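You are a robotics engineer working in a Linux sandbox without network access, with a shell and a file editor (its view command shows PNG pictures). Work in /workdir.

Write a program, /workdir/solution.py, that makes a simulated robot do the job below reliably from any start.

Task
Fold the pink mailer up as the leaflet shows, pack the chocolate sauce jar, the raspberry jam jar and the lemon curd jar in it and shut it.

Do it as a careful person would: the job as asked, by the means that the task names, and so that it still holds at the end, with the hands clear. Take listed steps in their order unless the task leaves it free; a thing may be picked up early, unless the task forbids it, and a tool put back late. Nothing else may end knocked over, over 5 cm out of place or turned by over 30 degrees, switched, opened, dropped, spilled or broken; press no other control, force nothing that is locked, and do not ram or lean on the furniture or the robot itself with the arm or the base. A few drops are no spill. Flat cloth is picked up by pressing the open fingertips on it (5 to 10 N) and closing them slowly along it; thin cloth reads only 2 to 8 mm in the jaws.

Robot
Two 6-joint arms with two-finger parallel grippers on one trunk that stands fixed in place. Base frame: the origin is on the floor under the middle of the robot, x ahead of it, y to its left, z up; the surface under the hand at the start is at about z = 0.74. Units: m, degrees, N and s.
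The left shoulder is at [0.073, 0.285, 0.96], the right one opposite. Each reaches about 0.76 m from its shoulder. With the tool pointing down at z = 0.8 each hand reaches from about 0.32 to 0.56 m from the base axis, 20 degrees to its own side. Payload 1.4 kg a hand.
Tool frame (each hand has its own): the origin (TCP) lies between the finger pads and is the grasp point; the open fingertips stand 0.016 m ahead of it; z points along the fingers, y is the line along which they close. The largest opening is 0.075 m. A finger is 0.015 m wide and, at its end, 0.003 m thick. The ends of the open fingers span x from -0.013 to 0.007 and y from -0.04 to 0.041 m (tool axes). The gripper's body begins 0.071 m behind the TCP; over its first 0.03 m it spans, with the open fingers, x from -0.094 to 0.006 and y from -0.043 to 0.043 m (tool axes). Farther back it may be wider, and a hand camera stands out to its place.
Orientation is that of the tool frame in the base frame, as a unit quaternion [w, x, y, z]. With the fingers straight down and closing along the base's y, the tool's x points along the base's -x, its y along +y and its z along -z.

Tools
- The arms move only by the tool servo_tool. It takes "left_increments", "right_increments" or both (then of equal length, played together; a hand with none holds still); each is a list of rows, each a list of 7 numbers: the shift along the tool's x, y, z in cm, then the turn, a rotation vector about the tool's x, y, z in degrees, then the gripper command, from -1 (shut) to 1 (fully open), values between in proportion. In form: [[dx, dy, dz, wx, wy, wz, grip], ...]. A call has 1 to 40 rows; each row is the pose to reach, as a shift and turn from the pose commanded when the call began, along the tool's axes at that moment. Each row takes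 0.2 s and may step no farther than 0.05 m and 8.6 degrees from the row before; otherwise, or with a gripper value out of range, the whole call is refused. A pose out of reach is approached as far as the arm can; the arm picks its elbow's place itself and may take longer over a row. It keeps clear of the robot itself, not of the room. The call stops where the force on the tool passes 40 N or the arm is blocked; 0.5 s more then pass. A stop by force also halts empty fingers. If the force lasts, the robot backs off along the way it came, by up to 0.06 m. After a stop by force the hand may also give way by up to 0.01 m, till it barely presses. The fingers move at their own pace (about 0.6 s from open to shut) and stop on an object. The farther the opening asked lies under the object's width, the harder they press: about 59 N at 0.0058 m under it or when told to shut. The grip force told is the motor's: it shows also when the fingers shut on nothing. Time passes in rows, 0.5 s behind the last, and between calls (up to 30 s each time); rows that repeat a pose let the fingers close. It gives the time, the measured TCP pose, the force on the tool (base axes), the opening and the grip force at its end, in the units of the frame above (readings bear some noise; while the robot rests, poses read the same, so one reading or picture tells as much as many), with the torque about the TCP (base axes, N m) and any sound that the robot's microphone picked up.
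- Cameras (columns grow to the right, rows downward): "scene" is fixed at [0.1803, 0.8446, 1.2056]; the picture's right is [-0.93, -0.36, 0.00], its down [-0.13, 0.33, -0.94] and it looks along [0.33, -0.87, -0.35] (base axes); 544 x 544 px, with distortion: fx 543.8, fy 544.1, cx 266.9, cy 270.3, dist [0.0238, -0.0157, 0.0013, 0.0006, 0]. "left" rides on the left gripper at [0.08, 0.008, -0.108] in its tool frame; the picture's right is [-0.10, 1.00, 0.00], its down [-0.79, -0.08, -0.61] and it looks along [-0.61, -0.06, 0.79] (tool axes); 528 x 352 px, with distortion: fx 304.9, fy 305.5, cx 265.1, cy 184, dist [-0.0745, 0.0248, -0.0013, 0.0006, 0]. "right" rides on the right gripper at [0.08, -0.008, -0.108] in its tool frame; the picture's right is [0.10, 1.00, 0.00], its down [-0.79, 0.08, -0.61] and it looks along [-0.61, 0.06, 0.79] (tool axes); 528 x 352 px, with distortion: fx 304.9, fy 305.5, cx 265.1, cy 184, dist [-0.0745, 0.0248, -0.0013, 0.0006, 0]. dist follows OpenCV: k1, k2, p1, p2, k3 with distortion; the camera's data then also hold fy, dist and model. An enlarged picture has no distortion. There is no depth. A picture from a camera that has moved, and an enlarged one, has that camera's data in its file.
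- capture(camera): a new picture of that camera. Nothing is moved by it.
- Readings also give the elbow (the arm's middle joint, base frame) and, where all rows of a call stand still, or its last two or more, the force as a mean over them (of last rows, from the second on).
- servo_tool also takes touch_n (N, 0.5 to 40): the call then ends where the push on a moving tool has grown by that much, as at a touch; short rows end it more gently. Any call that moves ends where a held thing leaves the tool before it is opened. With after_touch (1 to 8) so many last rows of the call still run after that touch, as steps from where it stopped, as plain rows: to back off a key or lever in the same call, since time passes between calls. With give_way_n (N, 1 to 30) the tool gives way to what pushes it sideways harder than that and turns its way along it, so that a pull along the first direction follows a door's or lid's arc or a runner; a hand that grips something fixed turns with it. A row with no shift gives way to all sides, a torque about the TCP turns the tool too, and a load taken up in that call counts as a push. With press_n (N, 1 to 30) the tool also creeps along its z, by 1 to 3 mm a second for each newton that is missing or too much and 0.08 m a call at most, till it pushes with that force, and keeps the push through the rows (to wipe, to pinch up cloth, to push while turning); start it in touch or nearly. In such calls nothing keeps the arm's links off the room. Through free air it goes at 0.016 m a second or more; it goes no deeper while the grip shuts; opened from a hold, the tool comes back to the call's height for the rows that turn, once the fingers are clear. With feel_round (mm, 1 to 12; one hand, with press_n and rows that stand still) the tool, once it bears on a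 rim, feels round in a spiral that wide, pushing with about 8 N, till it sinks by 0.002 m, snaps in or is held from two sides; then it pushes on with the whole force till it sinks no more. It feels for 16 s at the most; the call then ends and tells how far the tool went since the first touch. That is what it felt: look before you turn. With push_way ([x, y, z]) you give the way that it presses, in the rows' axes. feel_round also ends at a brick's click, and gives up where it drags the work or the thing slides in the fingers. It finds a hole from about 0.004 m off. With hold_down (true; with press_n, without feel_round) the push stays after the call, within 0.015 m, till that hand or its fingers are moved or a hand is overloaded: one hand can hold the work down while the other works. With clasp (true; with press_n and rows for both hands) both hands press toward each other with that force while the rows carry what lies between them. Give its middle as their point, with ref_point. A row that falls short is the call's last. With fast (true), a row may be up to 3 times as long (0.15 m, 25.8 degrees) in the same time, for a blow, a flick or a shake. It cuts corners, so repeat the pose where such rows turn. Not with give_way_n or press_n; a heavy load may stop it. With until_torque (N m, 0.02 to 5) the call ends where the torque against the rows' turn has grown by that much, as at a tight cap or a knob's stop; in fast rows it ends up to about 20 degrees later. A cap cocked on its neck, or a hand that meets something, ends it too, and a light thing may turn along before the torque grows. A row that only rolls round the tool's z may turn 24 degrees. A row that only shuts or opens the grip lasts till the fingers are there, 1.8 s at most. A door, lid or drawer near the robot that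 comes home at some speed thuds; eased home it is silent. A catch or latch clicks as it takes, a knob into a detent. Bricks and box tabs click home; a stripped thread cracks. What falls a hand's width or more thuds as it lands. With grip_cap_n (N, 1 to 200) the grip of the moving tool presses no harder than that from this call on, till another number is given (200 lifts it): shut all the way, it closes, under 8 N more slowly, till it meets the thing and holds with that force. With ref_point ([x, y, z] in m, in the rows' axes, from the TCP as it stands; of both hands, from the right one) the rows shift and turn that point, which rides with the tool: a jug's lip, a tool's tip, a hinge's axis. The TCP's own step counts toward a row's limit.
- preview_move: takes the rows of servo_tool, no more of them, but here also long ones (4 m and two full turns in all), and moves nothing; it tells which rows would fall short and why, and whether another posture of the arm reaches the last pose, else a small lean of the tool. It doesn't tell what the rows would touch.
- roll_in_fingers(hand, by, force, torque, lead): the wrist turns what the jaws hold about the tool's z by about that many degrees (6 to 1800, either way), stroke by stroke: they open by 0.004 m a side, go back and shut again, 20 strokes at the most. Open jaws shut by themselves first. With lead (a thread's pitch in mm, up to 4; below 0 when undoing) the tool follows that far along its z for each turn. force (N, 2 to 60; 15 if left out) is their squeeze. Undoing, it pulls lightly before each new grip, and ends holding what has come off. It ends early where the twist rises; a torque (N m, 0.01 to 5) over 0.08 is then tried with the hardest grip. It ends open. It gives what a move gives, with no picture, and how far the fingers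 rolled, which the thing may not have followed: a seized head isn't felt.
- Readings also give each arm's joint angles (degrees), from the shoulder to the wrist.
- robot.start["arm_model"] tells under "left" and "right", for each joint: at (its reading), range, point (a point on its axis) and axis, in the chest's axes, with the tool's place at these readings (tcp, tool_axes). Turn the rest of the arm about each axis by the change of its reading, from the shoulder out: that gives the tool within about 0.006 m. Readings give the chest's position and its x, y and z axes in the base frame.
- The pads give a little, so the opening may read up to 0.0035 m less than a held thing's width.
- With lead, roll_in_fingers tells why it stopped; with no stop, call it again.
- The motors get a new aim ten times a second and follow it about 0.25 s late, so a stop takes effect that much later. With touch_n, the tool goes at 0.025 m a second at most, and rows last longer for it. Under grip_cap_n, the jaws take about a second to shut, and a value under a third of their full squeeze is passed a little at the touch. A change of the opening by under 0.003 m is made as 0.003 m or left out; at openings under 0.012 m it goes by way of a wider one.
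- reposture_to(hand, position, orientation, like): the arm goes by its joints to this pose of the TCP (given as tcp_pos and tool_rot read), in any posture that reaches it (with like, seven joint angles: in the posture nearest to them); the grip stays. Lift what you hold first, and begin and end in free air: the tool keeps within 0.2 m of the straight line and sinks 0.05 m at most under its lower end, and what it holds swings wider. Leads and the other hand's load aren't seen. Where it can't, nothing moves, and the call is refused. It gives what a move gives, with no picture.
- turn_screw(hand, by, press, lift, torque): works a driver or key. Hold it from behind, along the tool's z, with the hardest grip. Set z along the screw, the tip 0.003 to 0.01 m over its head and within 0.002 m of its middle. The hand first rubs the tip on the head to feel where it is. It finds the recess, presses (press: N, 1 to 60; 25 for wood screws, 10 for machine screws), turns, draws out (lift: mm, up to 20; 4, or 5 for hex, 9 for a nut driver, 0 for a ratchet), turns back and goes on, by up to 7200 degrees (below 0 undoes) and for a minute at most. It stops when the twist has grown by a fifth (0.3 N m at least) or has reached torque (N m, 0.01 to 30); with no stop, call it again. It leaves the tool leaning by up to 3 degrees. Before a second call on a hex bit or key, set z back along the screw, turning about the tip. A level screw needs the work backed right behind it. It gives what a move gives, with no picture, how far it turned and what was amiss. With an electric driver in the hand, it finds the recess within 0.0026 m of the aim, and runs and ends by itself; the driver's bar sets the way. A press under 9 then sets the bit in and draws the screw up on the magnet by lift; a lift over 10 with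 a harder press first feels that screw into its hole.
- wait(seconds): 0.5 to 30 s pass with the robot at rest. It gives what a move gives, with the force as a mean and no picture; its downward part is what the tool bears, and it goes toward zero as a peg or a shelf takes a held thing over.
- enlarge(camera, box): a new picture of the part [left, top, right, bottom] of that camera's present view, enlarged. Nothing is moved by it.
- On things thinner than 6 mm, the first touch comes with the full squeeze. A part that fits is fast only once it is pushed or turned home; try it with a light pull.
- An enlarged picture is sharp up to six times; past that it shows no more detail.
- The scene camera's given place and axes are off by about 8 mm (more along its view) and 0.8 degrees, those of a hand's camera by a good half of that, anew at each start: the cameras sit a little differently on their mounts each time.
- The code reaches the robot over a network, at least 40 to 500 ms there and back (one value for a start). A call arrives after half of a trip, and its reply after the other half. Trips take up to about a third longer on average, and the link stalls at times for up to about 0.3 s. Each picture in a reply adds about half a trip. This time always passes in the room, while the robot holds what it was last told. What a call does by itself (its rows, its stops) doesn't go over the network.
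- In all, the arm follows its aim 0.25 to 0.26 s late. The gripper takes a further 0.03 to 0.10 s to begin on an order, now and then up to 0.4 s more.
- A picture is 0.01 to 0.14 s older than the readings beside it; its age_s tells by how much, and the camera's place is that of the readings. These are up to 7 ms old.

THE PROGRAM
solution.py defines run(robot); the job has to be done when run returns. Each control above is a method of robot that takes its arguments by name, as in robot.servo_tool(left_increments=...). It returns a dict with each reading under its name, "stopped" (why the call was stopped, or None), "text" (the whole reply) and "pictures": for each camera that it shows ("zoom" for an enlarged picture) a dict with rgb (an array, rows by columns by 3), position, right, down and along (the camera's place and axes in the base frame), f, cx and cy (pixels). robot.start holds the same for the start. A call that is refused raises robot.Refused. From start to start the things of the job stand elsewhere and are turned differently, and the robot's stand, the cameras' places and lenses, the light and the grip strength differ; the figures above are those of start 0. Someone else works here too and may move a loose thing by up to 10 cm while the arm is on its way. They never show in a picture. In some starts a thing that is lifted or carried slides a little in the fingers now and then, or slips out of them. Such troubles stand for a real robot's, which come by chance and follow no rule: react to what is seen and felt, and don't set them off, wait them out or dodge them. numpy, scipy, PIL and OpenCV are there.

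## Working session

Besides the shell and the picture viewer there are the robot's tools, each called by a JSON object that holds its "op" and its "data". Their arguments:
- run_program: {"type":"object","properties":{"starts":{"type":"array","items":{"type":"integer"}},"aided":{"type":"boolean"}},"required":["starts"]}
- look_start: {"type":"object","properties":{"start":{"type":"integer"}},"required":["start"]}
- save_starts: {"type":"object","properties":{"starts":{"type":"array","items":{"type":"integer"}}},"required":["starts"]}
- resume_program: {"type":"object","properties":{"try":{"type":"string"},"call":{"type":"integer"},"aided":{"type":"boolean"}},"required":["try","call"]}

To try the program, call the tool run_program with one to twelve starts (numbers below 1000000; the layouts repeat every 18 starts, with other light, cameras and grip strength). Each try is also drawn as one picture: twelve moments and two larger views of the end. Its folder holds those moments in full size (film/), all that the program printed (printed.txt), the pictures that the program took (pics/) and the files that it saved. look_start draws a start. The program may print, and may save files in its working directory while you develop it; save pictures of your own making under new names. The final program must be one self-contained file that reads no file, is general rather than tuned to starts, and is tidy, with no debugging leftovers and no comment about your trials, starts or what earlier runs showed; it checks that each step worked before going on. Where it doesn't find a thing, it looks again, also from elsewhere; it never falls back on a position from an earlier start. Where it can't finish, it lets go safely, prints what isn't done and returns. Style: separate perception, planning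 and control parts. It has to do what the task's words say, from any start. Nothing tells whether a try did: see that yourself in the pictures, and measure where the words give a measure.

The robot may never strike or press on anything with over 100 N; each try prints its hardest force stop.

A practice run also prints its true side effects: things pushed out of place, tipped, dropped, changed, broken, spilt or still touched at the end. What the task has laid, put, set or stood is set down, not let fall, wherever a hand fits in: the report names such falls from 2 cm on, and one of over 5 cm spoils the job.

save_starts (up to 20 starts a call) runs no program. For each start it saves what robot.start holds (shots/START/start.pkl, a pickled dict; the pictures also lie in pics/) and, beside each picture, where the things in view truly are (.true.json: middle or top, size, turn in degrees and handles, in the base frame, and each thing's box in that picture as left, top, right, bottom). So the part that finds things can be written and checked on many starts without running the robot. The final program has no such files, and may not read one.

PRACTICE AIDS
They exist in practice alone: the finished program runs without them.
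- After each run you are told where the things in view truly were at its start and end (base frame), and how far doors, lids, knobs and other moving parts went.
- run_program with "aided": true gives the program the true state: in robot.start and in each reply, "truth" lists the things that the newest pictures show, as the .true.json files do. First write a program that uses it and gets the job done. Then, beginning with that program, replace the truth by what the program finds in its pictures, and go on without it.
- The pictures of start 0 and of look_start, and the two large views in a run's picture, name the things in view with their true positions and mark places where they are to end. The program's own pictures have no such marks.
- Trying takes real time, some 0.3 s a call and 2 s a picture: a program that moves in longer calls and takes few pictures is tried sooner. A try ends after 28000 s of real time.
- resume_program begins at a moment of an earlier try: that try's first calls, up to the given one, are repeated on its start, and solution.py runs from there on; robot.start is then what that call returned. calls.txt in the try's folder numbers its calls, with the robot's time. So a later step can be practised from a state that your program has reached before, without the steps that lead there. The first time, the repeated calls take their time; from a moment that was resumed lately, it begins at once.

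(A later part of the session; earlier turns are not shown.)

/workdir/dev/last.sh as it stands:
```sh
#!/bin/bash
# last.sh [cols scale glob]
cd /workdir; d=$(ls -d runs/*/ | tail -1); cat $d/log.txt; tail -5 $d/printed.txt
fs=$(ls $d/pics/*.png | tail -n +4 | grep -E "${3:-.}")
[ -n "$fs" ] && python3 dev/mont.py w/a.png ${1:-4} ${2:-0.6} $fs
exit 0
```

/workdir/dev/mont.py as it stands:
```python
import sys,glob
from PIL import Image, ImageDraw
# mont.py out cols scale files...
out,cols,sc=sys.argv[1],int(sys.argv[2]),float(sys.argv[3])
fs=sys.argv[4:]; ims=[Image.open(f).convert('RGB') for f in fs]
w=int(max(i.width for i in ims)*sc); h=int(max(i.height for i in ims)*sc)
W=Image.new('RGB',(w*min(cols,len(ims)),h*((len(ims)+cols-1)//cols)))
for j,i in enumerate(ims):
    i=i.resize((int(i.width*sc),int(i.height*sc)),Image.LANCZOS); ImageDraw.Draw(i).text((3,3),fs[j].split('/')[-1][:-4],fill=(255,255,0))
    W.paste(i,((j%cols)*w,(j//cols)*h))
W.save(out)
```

```bash
/workdir/dev/last.sh 4 0.6 left
```

```text
6.459794571386806
#4 in l tip [-35.1 -82.   11.4] cmd [-34.5 -78.8  11.7] F [ 0.2 -0.6  0.1] dA 0.3 | [0. 0. 2.] -104.0 0 
      A [ -35.6 -117.2    6.4] B [-35.6 -42.9  16.4] w 0.075 0.1 Mx -0.02
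#5 press l tip [-34.6 -82.6   9.5] cmd [-34.5 -82.   -6.3] F [-2.5 -1.6 17.3] dA 0.6 | [0. 0. 2.] -104.0 0 
      A [ -34.9 -117.9    4.6] B [-35.3 -43.5  14.4] w 0.075 0.0 Mx -0.72
#6 level7.0 l tip [-35.2 -82.4   9. ] cmd [-34.5 -81.9  -7. ] F [-2.9 -2.9 15.3] dA 0.4 | [0. 0. 2.] -104.0 0 
      A [ -35.4 -117.7    4.4] B [-35.9 -43.2  13.5] w 0.075 0.1 Mx -0.59
#7 level6.0 l tip [-34.8 -82.4   8.2] cmd [-34.5 -81.9  -7.6] F [-1.6 -2.8 17.6] dA 0.5 | [0. 0. 2.] -104.0 0 
      A [ -34.9 -117.8    4.3] B [-35.6 -43.2  12. ] w 0.075 0.0 Mx -0.72
#8 level5.0 l tip [-34.8 -82.3   7. ] cmd [-34.5 -81.8  -8.3] F [-2.5 -2.6 14.1] dA 0.6 | [0. 0. 1.] -104.0 0 
      A [ -35.  -117.7    3.9] B [-35.7 -43.   10.1] w 0.075 0.0 Mx -0.37
#9 level4.0 l tip [-35.8 -81.8   6.5] cmd [-34.5 -81.8  -8.9] F [-3.  -6.8 15.1] dA 0.9 | [0. 0. 1.] -104.0 0 
      A [ -35.8 -117.2    3.6] B [-36.8 -42.6   9.3] w 0.0748 0.0 Mx 0.48
#10 close l tip [-36.5 -82.2   6.8] cmd [-35.5 -82.   -8.9] F [-0.7 -4.6 14.1] dA 0.8 | [0. 0. 1.] -104.0 0 fw:1
      A [ -35.6 -116.7    4.3] B [-36.5 -43.4   9.3] w 0.0734 9.5 Mx 0.41
#12 roll0 l tip [-36.6 -82.6   8.6] cmd [-35.2 -83.1  -6.3] F [-1.8 -4.4 12.3] dA 1.0 | [0. 0. 1.] -104.0 0 fw:5
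      A [ -35.9 -116.1    8.3] B [-36.8 -42.8   8.9] w 0.0733 8.5 Mx 0.42
#13 roll3 l tip [-35.9 -82.9   9.8] cmd [-35.2 -83.   -4.8] F [-1.4 -2.   9.7] dA 0.9 | [0. 0. 1.] -104.0 0 fw:8
      A [ -35.3 -116.3   11.3] B [-35.9 -43.2   8.3] w 0.0731 7.2 Mx 0.44
#14 roll6 l tip [-36.7 -82.1  11.3] cmd [-35.2 -82.9  -3.3] F [-1.8 -4.   9.6] dA 0.9 | [0. 0. 1.] -104.0 0 fw:12
      A [ -36.3 -115.3   14.8] B [-36.7 -42.6   7.7] w 0.073 6.5 Mx 0.49
#15 roll10 l tip [-36.4 -79.5  12.7] cmd [-35.5 -81.5  -1.3] F [-0.7 -1.8  7.2] dA 0.6 | [0. 0. 1.] -104.0 0 
      A [ -35.7 -111.    18.5] B [-36.1 -43.6   7. ] w 0.0684 0.0 Mx 0.19
#16 roll15 l tip [-36.7 -79.2  14.9] cmd [-35.5 -80.8   1.1] F [-1.5 -0.6  7.6] dA 0.6 | [0. 0. 1.] -104.0 0 
      A [ -36.  -110.2   23.5] B [-36.4 -43.9   6.3] w 0.0685 0.1 Mx 0.18
#17 roll20 l tip [-36.8 -78.9  16.9] cmd [-35.5 -79.8   3.5] F [-1.8 -1.3  6.7] dA 1.0 | [0. 0. 1.] -104.0 0 
      A [ -35.9 -109.    28.5] B [-36.8 -44.5   5.3] w 0.0685 0.0 Mx 0.16
#19 roll30 l tip [-37.2 -76.9  20.9] cmd [-35.5 -77.1   7.9] F [-1.1 -0.1  5.4] dA 0.8 | [0. 0. 1.] -104.0 0 
      A [ -36.4 -104.4   37.8] B [-37.1 -44.9   3.9] w 0.0685 0.0 Mx 0.14
#20 roll40 l tip [-37.9 -72.6  23.3] cmd [-38.6 -78.2  11.8] F [-4.3 -9.4 10.6] dA 2.4 | [0. 0. 1.] -103.0 0 
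      A [-33.5 -92.1  44.3] B [-35.3 -38.9   2.4] w 0.0678 0.1 Mx 0.69
#22 back l tip [-36.7 -76.5  19.6] cmd [-38.7 -83.5   9.5] F [0.2 2.6 5.1] dA 1.2 | [0. 0. 1.] -103.0 0 
      A [ -33.1 -100.6   33.6] B [-33.3 -38.1   5.7] w 0.0685 0.0 Mx 0.14
#23 open l tip [-37.3 -78.7  21.9] cmd [-38.7 -83.5   9.5] F [-0.1 -0.4  0.7] dA 1.1 | [0. 0. 1.] -103.0 0 
      A [ -33.4 -105.5   37.4] B [-34.  -37.7   6.3] w 0.0746 0.1 Mx 0.03
#24 up l tip [-39.6 -97.3  53.8] cmd [-38.9 -98.5  55.8] F [-0.1  3.4 -1.9] dA 0.4 | [0. 0. 2.] -103.0 0 
      A [ -35.7 -124.1   69.5] B [-35.7 -56.3  38.1] w 0.0747 0.0 Mx 0.02
#25 w l tip [-39.5 -97.5  53.6] cmd [-38.9 -98.5  55.8] F [ 0.7 -0.2  0.3] dA 0.4 | [0. 0. 2.] -103.0 0 
      A [ -35.6 -124.3   69.3] B [-35.6 -56.5  37.9] w 0.0747 0.2 Mx -0.01
```

```bash
cd /workdir; echo ------; cat dev/lib0.py; echo ------; cat solution.py; cat dev/last.sh
```

```text
------
import numpy as np, pickle, json
from scipy.spatial.transform import Rotation as Rot, Slerp
np.set_printoptions(precision=4,suppress=True,linewidth=160)
_log=None
def log(*a):
    global _log
    if _log is None: _log=open('log.txt','w',buffering=1)
    print(*a,file=_log)
def T(R=np.eye(3),p=(0,0,0)):
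    M=np.eye(4); M[:3,:3]=R; M[:3,3]=p; return M
def rv(v,deg=True): return Rot.from_rotvec(np.array(v,float),degrees=deg).as_matrix()
def Rz(a): return rv([0,0,a])
def Rx(a): return rv([a,0,0])
def Ry(a): return rv([0,a,0])
def inv(M): return T(M[:3,:3].T,-M[:3,:3].T@M[:3,3])
def ang(R): return np.degrees(Rot.from_matrix(R).magnitude())
def unit(v): v=np.array(v,float); return v/np.linalg.norm(v)
DOWN=np.diag([-1.,1,-1])
def read(r,h):
    q=r[h+'_tool_rot']; return T(Rot.from_quat([q[1],q[2],q[3],q[0]]).as_matrix(),r[h+'_tcp_pos'])
def interp(A,B,s):
    return T(A[:3,:3]@rv(Rot.from_matrix(A[:3,:3].T@B[:3,:3]).as_rotvec()*s,False),A[:3,3]*(1-s)+B[:3,3]*s)
def densify(A,way,step=.03,turn=7):
    out=[]
    for B in way:
        n=max(1,int(np.ceil(max(np.linalg.norm(B[:3,3]-A[:3,3])/step,ang(A[:3,:3].T@B[:3,:3])/turn)-1e-6)))
        out+=[interp(A,B,(k+1)/n) for k in range(n)]; A=B
    return out
class Kin:
    def __init__(s,start,h):
        m=start['arm_model'][h]; idx=[0,1,3,4,5,6]
        s.c=np.array(start['chest position'])
        s.at=np.array(m['at'])[idx]; s.rng=np.array(m['range'])[idx]
        s.pt=np.array(m['point'])[idx]+s.c; s.ax=np.array([unit(a) for a in np.array(m['axis'])[idx]])
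        s.M=T(Rot.from_matrix(np.array(m['tool_axes']).T).as_matrix(),np.array(m['tcp'])+s.c)
    def fk(s,q,full=False):
        A=np.eye(4); P=[];X=[]
        for i in range(6):
            P.append(A[:3,:3]@s.pt[i]+A[:3,3]); X.append(A[:3,:3]@s.ax[i])
            R=rv(s.ax[i]*(q[i]-s.at[i])); A=A@T(R,s.pt[i]-R@s.pt[i])
        return (A@s.M,np.array(P),np.array(X)) if full else A@s.M
    def ik(s,G,q=None,it=40):
        q=np.array(s.at if q is None else q,float)
        for _ in range(it):
            A,P,X=s.fk(q,True)
            e=np.r_[G[:3,3]-A[:3,3],.2*Rot.from_matrix(G[:3,:3]@A[:3,:3].T).as_rotvec()]
            if np.linalg.norm(e)<2e-4: break
            J=np.r_[np.cross(X,A[:3,3]-P).T,.2*X.T]
            d=np.degrees(np.linalg.solve(J.T@J+1e-5*np.eye(6),J.T@e)); d*=min(1,20/np.abs(d).max())
            q=np.clip(q+d,s.rng[:,0],s.rng[:,1])
        return q,np.linalg.norm(e)
class Bot:
    def __init__(s,robot,state=None):
        s.r=robot; s.last=robot.start
        if state is None:
            s.cmd={h:read(s.last,h) for h in('left','right')}
            s.grip={h:s.last[h+'_gripper_width']/.075*2-1 for h in('left','right')}
            s.grip={h:float(np.clip(g,-1,1)) for h,g in s.grip.items()}
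        else: s.cmd,s.grip=state
        s.truth={}; s.see(s.last); s.n=0
    def see(s,r):
        for t in r.get('truth',[]): s.truth[t['name'].replace('pink mailer ','')]=t
    def pose(s,h): return read(s.last,h)
    def q(s,h): return np.array(s.last[h+'_joint angles'])[[0,1,3,4,5,6]]
    def move(s,left=None,right=None,gl=None,gr=None,step=.03,turn=7,hold=0,**kw):
        ways={}
        for h,w,g in(('left',left,gl),('right',right,gr)):
            if g is not None:
                s.grip[h]=g
                if w is None: w=[s.cmd[h]]
            if w is not None:
                if not isinstance(w,list): w=[w]
                ways[h]=densify(s.cmd[h],w,step,turn)
        n=max(len(w) for w in ways.values())+hold
        for h in ways: ways[h]+=[ways[h][-1]]*(n-len(ways[h]))
        for k in range(0,n,40):
            a={}
            for h,w in ways.items():
                I=inv(s.cmd[h])
                a[h+'_increments']=[[*map(float,(I@P)[:3,3]*100),*map(float,Rot.from_matrix((I@P)[:3,:3]).as_rotvec(degrees=True)),float(s.grip[h])] for P in w[k:k+40]]
            r=s.r.servo_tool(**a,**kw); s.last=r; s.see(r); s.n+=1
            for h,w in ways.items(): s.cmd[h]=w[k:k+40][-1]
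            if r['stopped']:
                if 'as was asked' not in r['stopped']: log('STOP',r['stopped'])
                for h in ways: s.cmd[h]=s.pose(h)
                break
            extra=[l for l in r['text'].split('\n') if not any(l.startswith(x) for x in('time','left_','right_','chest','left joints','right joints','stops so'))]
            if extra: log('   >',[e.replace('out of reach, approached as far as the arm can','OOR')[:130] for e in extra])
            for h in ways:
                if h+' hand out of reach' in r['text'] and 'row %d:'%len(a[h+'_increments']) in r['text']: s.cmd[h]=s.pose(h)
        return r
    def tip(s,h,M,off=(0,0,16)): return (inv(M)@s.pose(h)@[*(np.array(off)/1000),1])[:3]*1000
    def press(s,h,n):
        s.move(**{h:T(s.cmd[h][:3,:3],s.cmd[h][:3,3]-[0,0,.025])},step=.002,touch_n=5)
        s.move(**{h:s.cmd[h]},hold=8,press_n=n,hold_down=True,push_way=list(map(float,s.cmd[h][:3,:3].T@[0,0,-1])))
    def wait(s,t):
        s.last=s.r.wait(seconds=t); s.see(s.last); s.n+=1
    def cap(s,c):
        r=s.r.capture(camera=c); s.see(r); s.n+=1; return r['pictures'][c]
    def zoom(s,c,box):
        r=s.r.enlarge(camera=c,box=[int(b) for b in box]); s.see(r); s.n+=1; return r['pictures']['zoom']
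    def mailer(s):
        m=s.truth['pink mailer']; return T(Rz(m['yaw']),[*m['centre'][:2],.74])
    def angles(s):
        return ' '.join(''.join(w[0] for w in t['name'].split()[2:])+':%.0f'%t['now'] for t in s.last.get('truth',[]) if 'now' in t and abs(t['now'])>.6)
    def rep(s,tag,h,M=None):
        M=s.mailer() if M is None else M
        P=s.pose(h); m=s.truth['pink mailer']
        tip=(inv(M)@P@[0,0,.016,1])[:3]*1000; c=(inv(M)@s.cmd[h]@[0,0,.016,1])[:3]*1000
        log(f'#{s.n}',tag,h[0],'tip',tip.round(1),'cmd',c.round(1),'F',(M[:3,:3].T@s.last[h+'_contact_force']).round(1),'dA',round(ang(P[:3,:3].T@s.cmd[h][:3,:3]),1),'|',(inv(M)@[*m['centre'],1]*1000)[:3].round(),m['yaw'],m['tilt'],s.angles())
def project(p,X):
    X=np.atleast_2d(X)-p['position']; z=X@p['along']; x=X@p['right']/z; y=X@p['down']/z
    d=p.get('dist'); 
    if d is not None:
        k1,k2,p1,p2,k3=d; r2=x*x+y*y; k=1+k1*r2+k2*r2**2+k3*r2**3
        x,y=x*k+2*p1*x*y+p2*(r2+2*x*x),y*k+p1*(r2+2*y*y)+2*p2*x*y
    return np.c_[p['f']*x+p['cx'],p.get('fy',p['f'])*y+p['cy']]
def ori(head,pitch=0,roll=0):
    """head: direction of tool -x (deg from mailer X); pitch>0: fingers point along head (camera goes down); roll>0: fingers point to the left of head"""
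    return Rz(head)@Rx(roll)@Ry(-pitch)@DOWN
def tipT(M,p,R,off=(0,0,16)):
    return M@T(R,(np.array(p,float)-R@np.array(off,float))/1000)
------
import sys; sys.path.insert(0,'/workdir/dev')
from lib0 import *
def run(robot):
    b=Bot(robot); M=b.mailer()
    A=(0,-37.5,16); B=(0,37.5,16); X=-35
    R=lambda r: ori(0,20,r)
    b.move(left=tipT(M,[X,-128,100],R(8),A),gl=1)
    b.move(left=tipT(M,[X,-128,12],R(8),A),step=.015)
    b.move(left=tipT(M,[X,-128,-8],R(8),A),step=.002,touch_n=5)
    z0=b.tip('left',M,A)[2]; log(z0)
    mom=lambda: (M[:3,:3].T@b.last['left_moment'])[0]
    def rep(t):
        w=b.last['left_gripper_width']*500
        b.rep(t,'left'); log('      A',b.tip('left',M,(0,-w,16)).round(1),'B',b.tip('left',M,(0,w,16)).round(1),'w',b.last['left_gripper_width'],b.last['left_grasp_force'],'Mx %.2f'%mom())
    b.move(left=tipT(M,[X,-114,z0],R(8),A),step=.003,hold=2); rep('in')
    y=b.tip('left',M,A)[1]
    b.move(left=tipT(M,[X,y,z0-18],R(8),A),step=.002); rep('press')
    for r in np.arange(7,-4,-1.):
        b.move(left=tipT(M,[X,y,z0-18],R(r),A)); rep(f'level{r}')
        if mom()>0: break
    b.move(gl=.8,hold=4,grip_cap_n=8); rep('close')
    b.cap('left')
    pb=(inv(M)@b.cmd['left']@[0,.0375,.016,1])[:3]*1000
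    for r in(0,3,6,10,15,20,30,40):
        b.move(left=tipT(M,pb-[0,0,r*.15],R(-r),B),turn=2.5); rep(f'roll{r}')
        if r in(20,40): b.cap('left')
    b.move(left=tipT(M,pb,R(-25),B),turn=2.5); rep(f'back')
    b.move(gl=1,hold=2); rep('open')
    b.move(left=tipT(M,[X,pb[1]-15,40],R(-25),B),step=.01); rep('up')
    b.wait(10); rep('w')
    pickle.dump((b.cmd,b.grip),open('state.pkl','wb'))
#!/bin/bash
# last.sh [cols scale glob]
cd /workdir; d=$(ls -d runs/*/ | tail -1); cat $d/log.txt; tail -5 $d/printed.txt
fs=$(ls $d/pics/*.png | tail -n +4 | grep -E "${3:-.}")
[ -n "$fs" ] && python3 dev/mont.py w/a.png ${1:-4} ${2:-0.6} $fs
exit 0
```

View /workdir/start0/pics/000_scene.png

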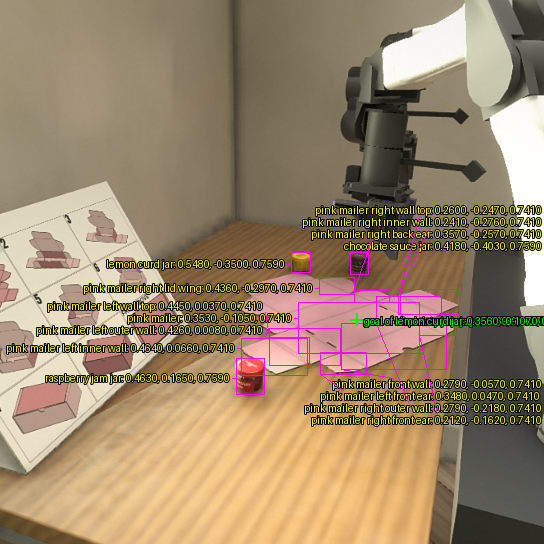

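```bash
cd /workdir; ls; ls w dev runs; python3 -c "
import json
d=json.load(open('shots/4/pics/000_scene.true.json'))
print(json.dumps(d,indent=0)[:6000].replace('\n',' '))
"
```

```text
dev
pics
runs
shots
solution.py
start0
w
dev:
__pycache__
last.sh
lib0.py
mont.py

runs:
002_start10
003_start9
004_start16
005_start11
006_start11
007_start11
008_start11
009_start11
010_start11
011_start11
012_start11
013_start14
014_start14

w:
a.png
g.py
leaf.png
rect.png
rect.py
rect2.py
scenes0.png
scenes1.png
{ "time_s": 0.0, "things": [ { "name": "pink mailer", "centre": [ 0.296, -0.073, 0.741 ], "size": [ 0.206, 0.113, 0.003 ], "yaw": -66.0, "tilt": 0, "foot_top_z": [ 0.74, 0.743 ], "box": [ 232, 274, 306, 337 ] }, { "name": "chocolate sauce jar", "centre": [ 0.501, -0.276, 0.759 ], "size": [ 0.044, 0.044, 0.039 ], "yaw": -110.0, "tilt": 0, "foot_top_z": [ 0.74, 0.779 ], "box": [ 309, 240, 322, 247 ] }, { "name": "pink mailer inside", "top": [ 0.3, -0.072, 0.743 ], "size": [ 0.162, 0.086 ], "yaw": -66.0 }, { "name": "raspberry jam jar", "centre": [ 0.463, 0.165, 0.759 ], "size": [ 0.044, 0.044, 0.039 ], "yaw": -147.0, "tilt": 0, "foot_top_z": [ 0.74, 0.779 ], "box": [ 182, 256, 190, 273 ] }, { "name": "lemon curd jar", "centre": [ 0.639, -0.221, 0.759 ], "size": [ 0.044, 0.044, 0.039 ], "yaw": 109.0, "tilt": 0, "foot_top_z": [ 0.74, 0.779 ] }, { "name": "pink mailer left outer wall", "centre": [ 0.241, 0.049, 0.741 ], "moves": "turns", "axis": [ 0.91, 0.41, 0.0 ], "pivot": [ 0.254, 0.021, 0.741 ], "now": -0.0, "shut_open": [ 90.0, 0.0 ], "box": [ 213, 306, 250, 344 ] }, { "name": "pink mailer left back ear", "centre": [ 0.324, 0.076, 0.741 ], "handles": [ [ 0.312, 0.092, 0.741 ] ], "moves": "turns", "axis": [ 0.91, 0.41, 0.0 ], "pivot": [ 0.336, 0.054, 0.741 ], "now": 0.0, "shut_open":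 [ 90.0, 0.0 ], "box": [ 215, 290, 231, 313 ] }, { "name": "pink mailer left wall top", "centre": [ 0.226, 0.081, 0.741 ], "moves": "turns", "axis": [ 0.91, 0.41, 0.0 ], "pivot": [ 0.228, 0.078, 0.741 ], "now": 0.0, "shut_open": [ 90.0, 0.0 ], "box": [ 212, 317, 229, 345 ] }, { "name": "pink mailer left inner wall", "centre": [ 0.212, 0.112, 0.741 ], "handles": [ [ 0.202, 0.134, 0.741 ] ], "moves": "turns", "axis": [ 0.91, 0.41, 0.0 ], "pivot": [ 0.225, 0.084, 0.741 ], "now": 0.0, "shut_open": [ 90.0, 0.0 ], "box": [ 194, 319, 227, 349 ] }, { "name": "pink mailer left front ear", "centre": [ 0.166, 0.005, 0.741 ], "handles": [ [ 0.161, 0.024, 0.741 ] ], "moves": "turns", "axis": [ 0.91, 0.41, 0.0 ], "pivot": [ 0.174, -0.019, 0.741 ], "now": -0.0, "shut_open": [ 90.0, 0.0 ], "box": [ 243, 337, 255, 343 ] }, { "name": "pink mailer back wall", "centre": [ 0.377, -0.037, 0.741 ], "moves": "turns", "axis": [ 0.41, -0.91, 0.0 ], "pivot": [ 0.348, -0.05, 0.741 ], "now": -0.0, "shut_open": [ 90.0, 0.0 ], "box": [ 223, 261, 284, 305 ] }, { "name": "pink mailer left lid wing", "centre": [ 0.408, 0.104, 0.741 ], "handles": [ [ 0.409, 0.129, 0.741 ] ], "moves": "turns", "axis": [ 0.91, 0.41, 0.0 ], "pivot": [ 0.416, 0.082, 0.741 ], "now": 0.0, "shut_open": [ 90.0, 0.0 ], "box": [ 207, 276, 224, 289 ] }, { "name": "pink mailer front wall", "centre": [ 0.216, -0.11, 0.741 ], "moves": "turns", "axis": [ -0.41, 0.91, 0.0 ], "pivot": [ 0.245, -0.097, 0.741 ], "now": 0.0, "shut_open": [ 90.0, 0.0 ], "box": [ 251, 301, 318, 340 ] }, { "name": "pink mailer right front ear", "centre": [ 0.269, -0.223, 0.741 ], "handles": [ [ 0.281, -0.239, 0.741 ] ], "moves": "turns", "axis": [ -0.91, -0.41, 0.0 ], "pivot": [ 0.257, -0.201, 0.741 ], "now": -0.0, "shut_open": [ 90.0, 0.0 ], "box": [ 306, 294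, 327, 316 ] }, { "name": "pink mailer right outer wall", "centre": [ 0.352, -0.196, 0.741 ], "moves": "turns", "axis": [ -0.91, -0.41, 0.0 ], "pivot": [ 0.339, -0.168, 0.741 ], "now": -0.0, "shut_open": [ 90.0, 0.0 ], "box": [ 285, 264, 322, 300 ] }, { "name": "pink mailer lid", "centre": [ 0.455, -0.001, 0.741 ], "moves": "turns", "axis": [ 0.41, -0.91, 0.0 ], "pivot": [ 0.405, -0.024, 0.741 ], "now": -0.0, "shut_open": [ 90.0, 0.0 ], "box": [ 217, 240, 272, 289 ] } ] }
```

View /workdir/shots/4/pics/000_scene.png

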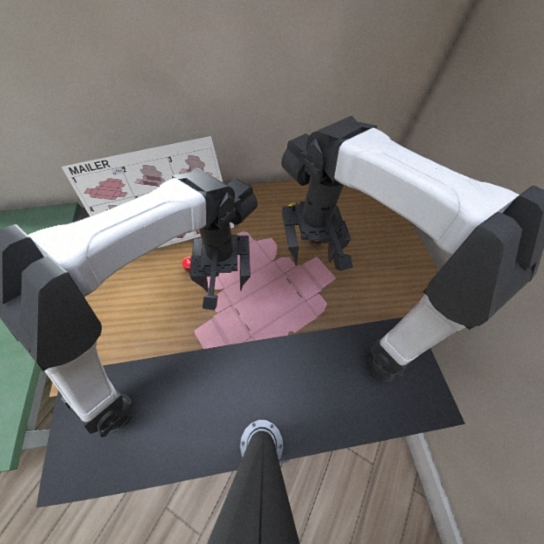

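```bash
cd /workdir; cut -c1-170 runs/014_start14/log.txt
```

```text
6.459794571386806
#4 in l tip [-35.1 -82.   11.4] cmd [-34.5 -78.8  11.7] F [ 0.2 -0.6  0.1] dA 0.3 | [0. 0. 2.] -104.0 0 
      A [ -35.6 -117.2    6.4] B [-35.6 -42.9  16.4] w 0.075 0.1 Mx -0.02
#5 press l tip [-34.6 -82.6   9.5] cmd [-34.5 -82.   -6.3] F [-2.5 -1.6 17.3] dA 0.6 | [0. 0. 2.] -104.0 0 
      A [ -34.9 -117.9    4.6] B [-35.3 -43.5  14.4] w 0.075 0.0 Mx -0.72
#6 level7.0 l tip [-35.2 -82.4   9. ] cmd [-34.5 -81.9  -7. ] F [-2.9 -2.9 15.3] dA 0.4 | [0. 0. 2.] -104.0 0 
      A [ -35.4 -117.7    4.4] B [-35.9 -43.2  13.5] w 0.075 0.1 Mx -0.59
#7 level6.0 l tip [-34.8 -82.4   8.2] cmd [-34.5 -81.9  -7.6] F [-1.6 -2.8 17.6] dA 0.5 | [0. 0. 2.] -104.0 0 
      A [ -34.9 -117.8    4.3] B [-35.6 -43.2  12. ] w 0.075 0.0 Mx -0.72
#8 level5.0 l tip [-34.8 -82.3   7. ] cmd [-34.5 -81.8  -8.3] F [-2.5 -2.6 14.1] dA 0.6 | [0. 0. 1.] -104.0 0 
      A [ -35.  -117.7    3.9] B [-35.7 -43.   10.1] w 0.075 0.0 Mx -0.37
#9 level4.0 l tip [-35.8 -81.8   6.5] cmd [-34.5 -81.8  -8.9] F [-3.  -6.8 15.1] dA 0.9 | [0. 0. 1.] -104.0 0 
      A [ -35.8 -117.2    3.6] B [-36.8 -42.6   9.3] w 0.0748 0.0 Mx 0.48
#10 close l tip [-36.5 -82.2   6.8] cmd [-35.5 -82.   -8.9] F [-0.7 -4.6 14.1] dA 0.8 | [0. 0. 1.] -104.0 0 fw:1
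      A [ -35.6 -116.7    4.3] B [-36.5 -43.4   9.3] w 0.0734 9.5 Mx 0.41
#12 roll0 l tip [-36.6 -82.6   8.6] cmd [-35.2 -83.1  -6.3] F [-1.8 -4.4 12.3] dA 1.0 | [0. 0. 1.] -104.0 0 fw:5
      A [ -35.9 -116.1    8.3] B [-36.8 -42.8   8.9] w 0.0733 8.5 Mx 0.42
#13 roll3 l tip [-35.9 -82.9   9.8] cmd [-35.2 -83.   -4.8] F [-1.4 -2.   9.7] dA 0.9 | [0. 0. 1.] -104.0 0 fw:8
      A [ -35.3 -116.3   11.3] B [-35.9 -43.2   8.3] w 0.0731 7.2 Mx 0.44
#14 roll6 l tip [-36.7 -82.1  11.3] cmd [-35.2 -82.9  -3.3] F [-1.8 -4.   9.6] dA 0.9 | [0. 0. 1.] -104.0 0 fw:12
      A [ -36.3 -115.3   14.8] B [-36.7 -42.6   7.7] w 0.073 6.5 Mx 0.49
#15 roll10 l tip [-36.4 -79.5  12.7] cmd [-35.5 -81.5  -1.3] F [-0.7 -1.8  7.2] dA 0.6 | [0. 0. 1.] -104.0 0 
      A [ -35.7 -111.    18.5] B [-36.1 -43.6   7. ] w 0.0684 0.0 Mx 0.19
#16 roll15 l tip [-36.7 -79.2  14.9] cmd [-35.5 -80.8   1.1] F [-1.5 -0.6  7.6] dA 0.6 | [0. 0. 1.] -104.0 0 
      A [ -36.  -110.2   23.5] B [-36.4 -43.9   6.3] w 0.0685 0.1 Mx 0.18
#17 roll20 l tip [-36.8 -78.9  16.9] cmd [-35.5 -79.8   3.5] F [-1.8 -1.3  6.7] dA 1.0 | [0. 0. 1.] -104.0 0 
      A [ -35.9 -109.    28.5] B [-36.8 -44.5   5.3] w 0.0685 0.0 Mx 0.16
#19 roll30 l tip [-37.2 -76.9  20.9] cmd [-35.5 -77.1   7.9] F [-1.1 -0.1  5.4] dA 0.8 | [0. 0. 1.] -104.0 0 
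      A [ -36.4 -104.4   37.8] B [-37.1 -44.9   3.9] w 0.0685 0.0 Mx 0.14
#20 roll40 l tip [-37.9 -72.6  23.3] cmd [-38.6 -78.2  11.8] F [-4.3 -9.4 10.6] dA 2.4 | [0. 0. 1.] -103.0 0 
      A [-33.5 -92.1  44.3] B [-35.3 -38.9   2.4] w 0.0678 0.1 Mx 0.69
#22 back l tip [-36.7 -76.5  19.6] cmd [-38.7 -83.5   9.5] F [0.2 2.6 5.1] dA 1.2 | [0. 0. 1.] -103.0 0 
      A [ -33.1 -100.6   33.6] B [-33.3 -38.1   5.7] w 0.0685 0.0 Mx 0.14
#23 open l tip [-37.3 -78.7  21.9] cmd [-38.7 -83.5   9.5] F [-0.1 -0.4  0.7] dA 1.1 | [0. 0. 1.] -103.0 0 
      A [ -33.4 -105.5   37.4] B [-34.  -37.7   6.3] w 0.0746 0.1 Mx 0.03
#24 up l tip [-39.6 -97.3  53.8] cmd [-38.9 -98.5  55.8] F [-0.1  3.4 -1.9] dA 0.4 | [0. 0. 2.] -103.0 0 
      A [ -35.7 -124.1   69.5] B [-35.7 -56.3  38.1] w 0.0747 0.0 Mx 0.02
#25 w l tip [-39.5 -97.5  53.6] cmd [-38.9 -98.5  55.8] F [ 0.7 -0.2  0.3] dA 0.4 | [0. 0. 2.] -103.0 0 
      A [ -35.6 -124.3   69.3] B [-35.6 -56.5  37.9] w 0.0747 0.2 Mx -0.01
```

View /workdir/w/leaf.png

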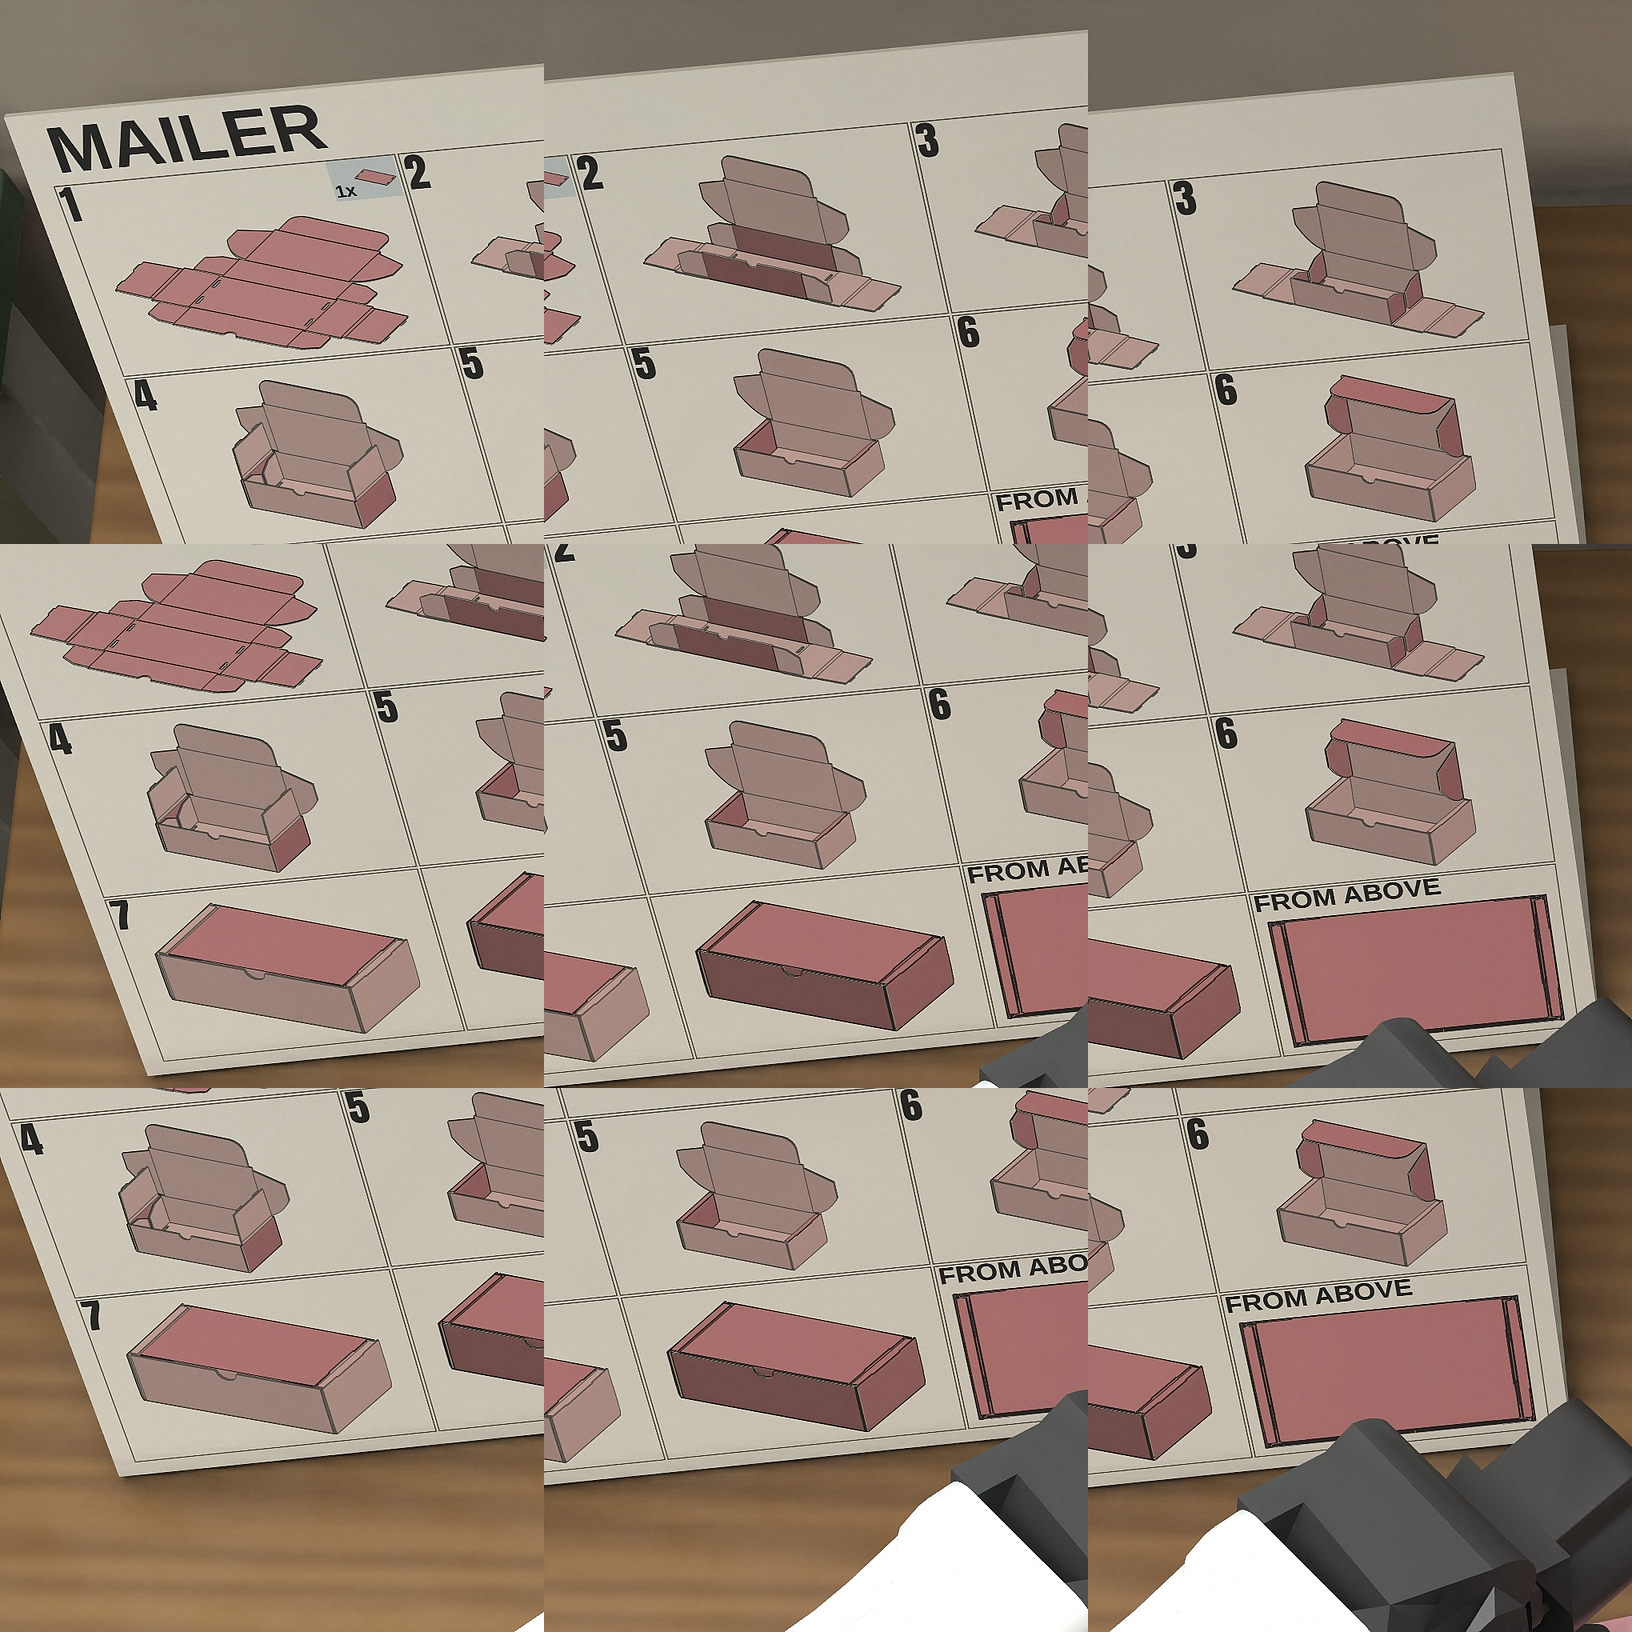

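```bash
cd /workdir; ls runs/014_start14/pics runs/014_start14/film; python3 dev/mont.py w/a.png 3 1.0 shots/{3,8,14}/pics/000_left.png $(ls runs/014_start14/pics/*_left.png | tail -3)
```

```text
runs/014_start14/film:
00_0s.png
01_6s.png
02_6s.png
03_12s.png
04_22s.png
05_22s.png
06_28s.png
07_28s.png
08_34s.png
09_49s.png
10_49s.png
11_49s.png

runs/014_start14/pics:
000_left.json
000_left.png
000_right.json
000_right.png
000_scene.json
000_scene.png
014_left.json
014_left.png
022_left.json
022_left.png
025_left.json
025_left.png
```

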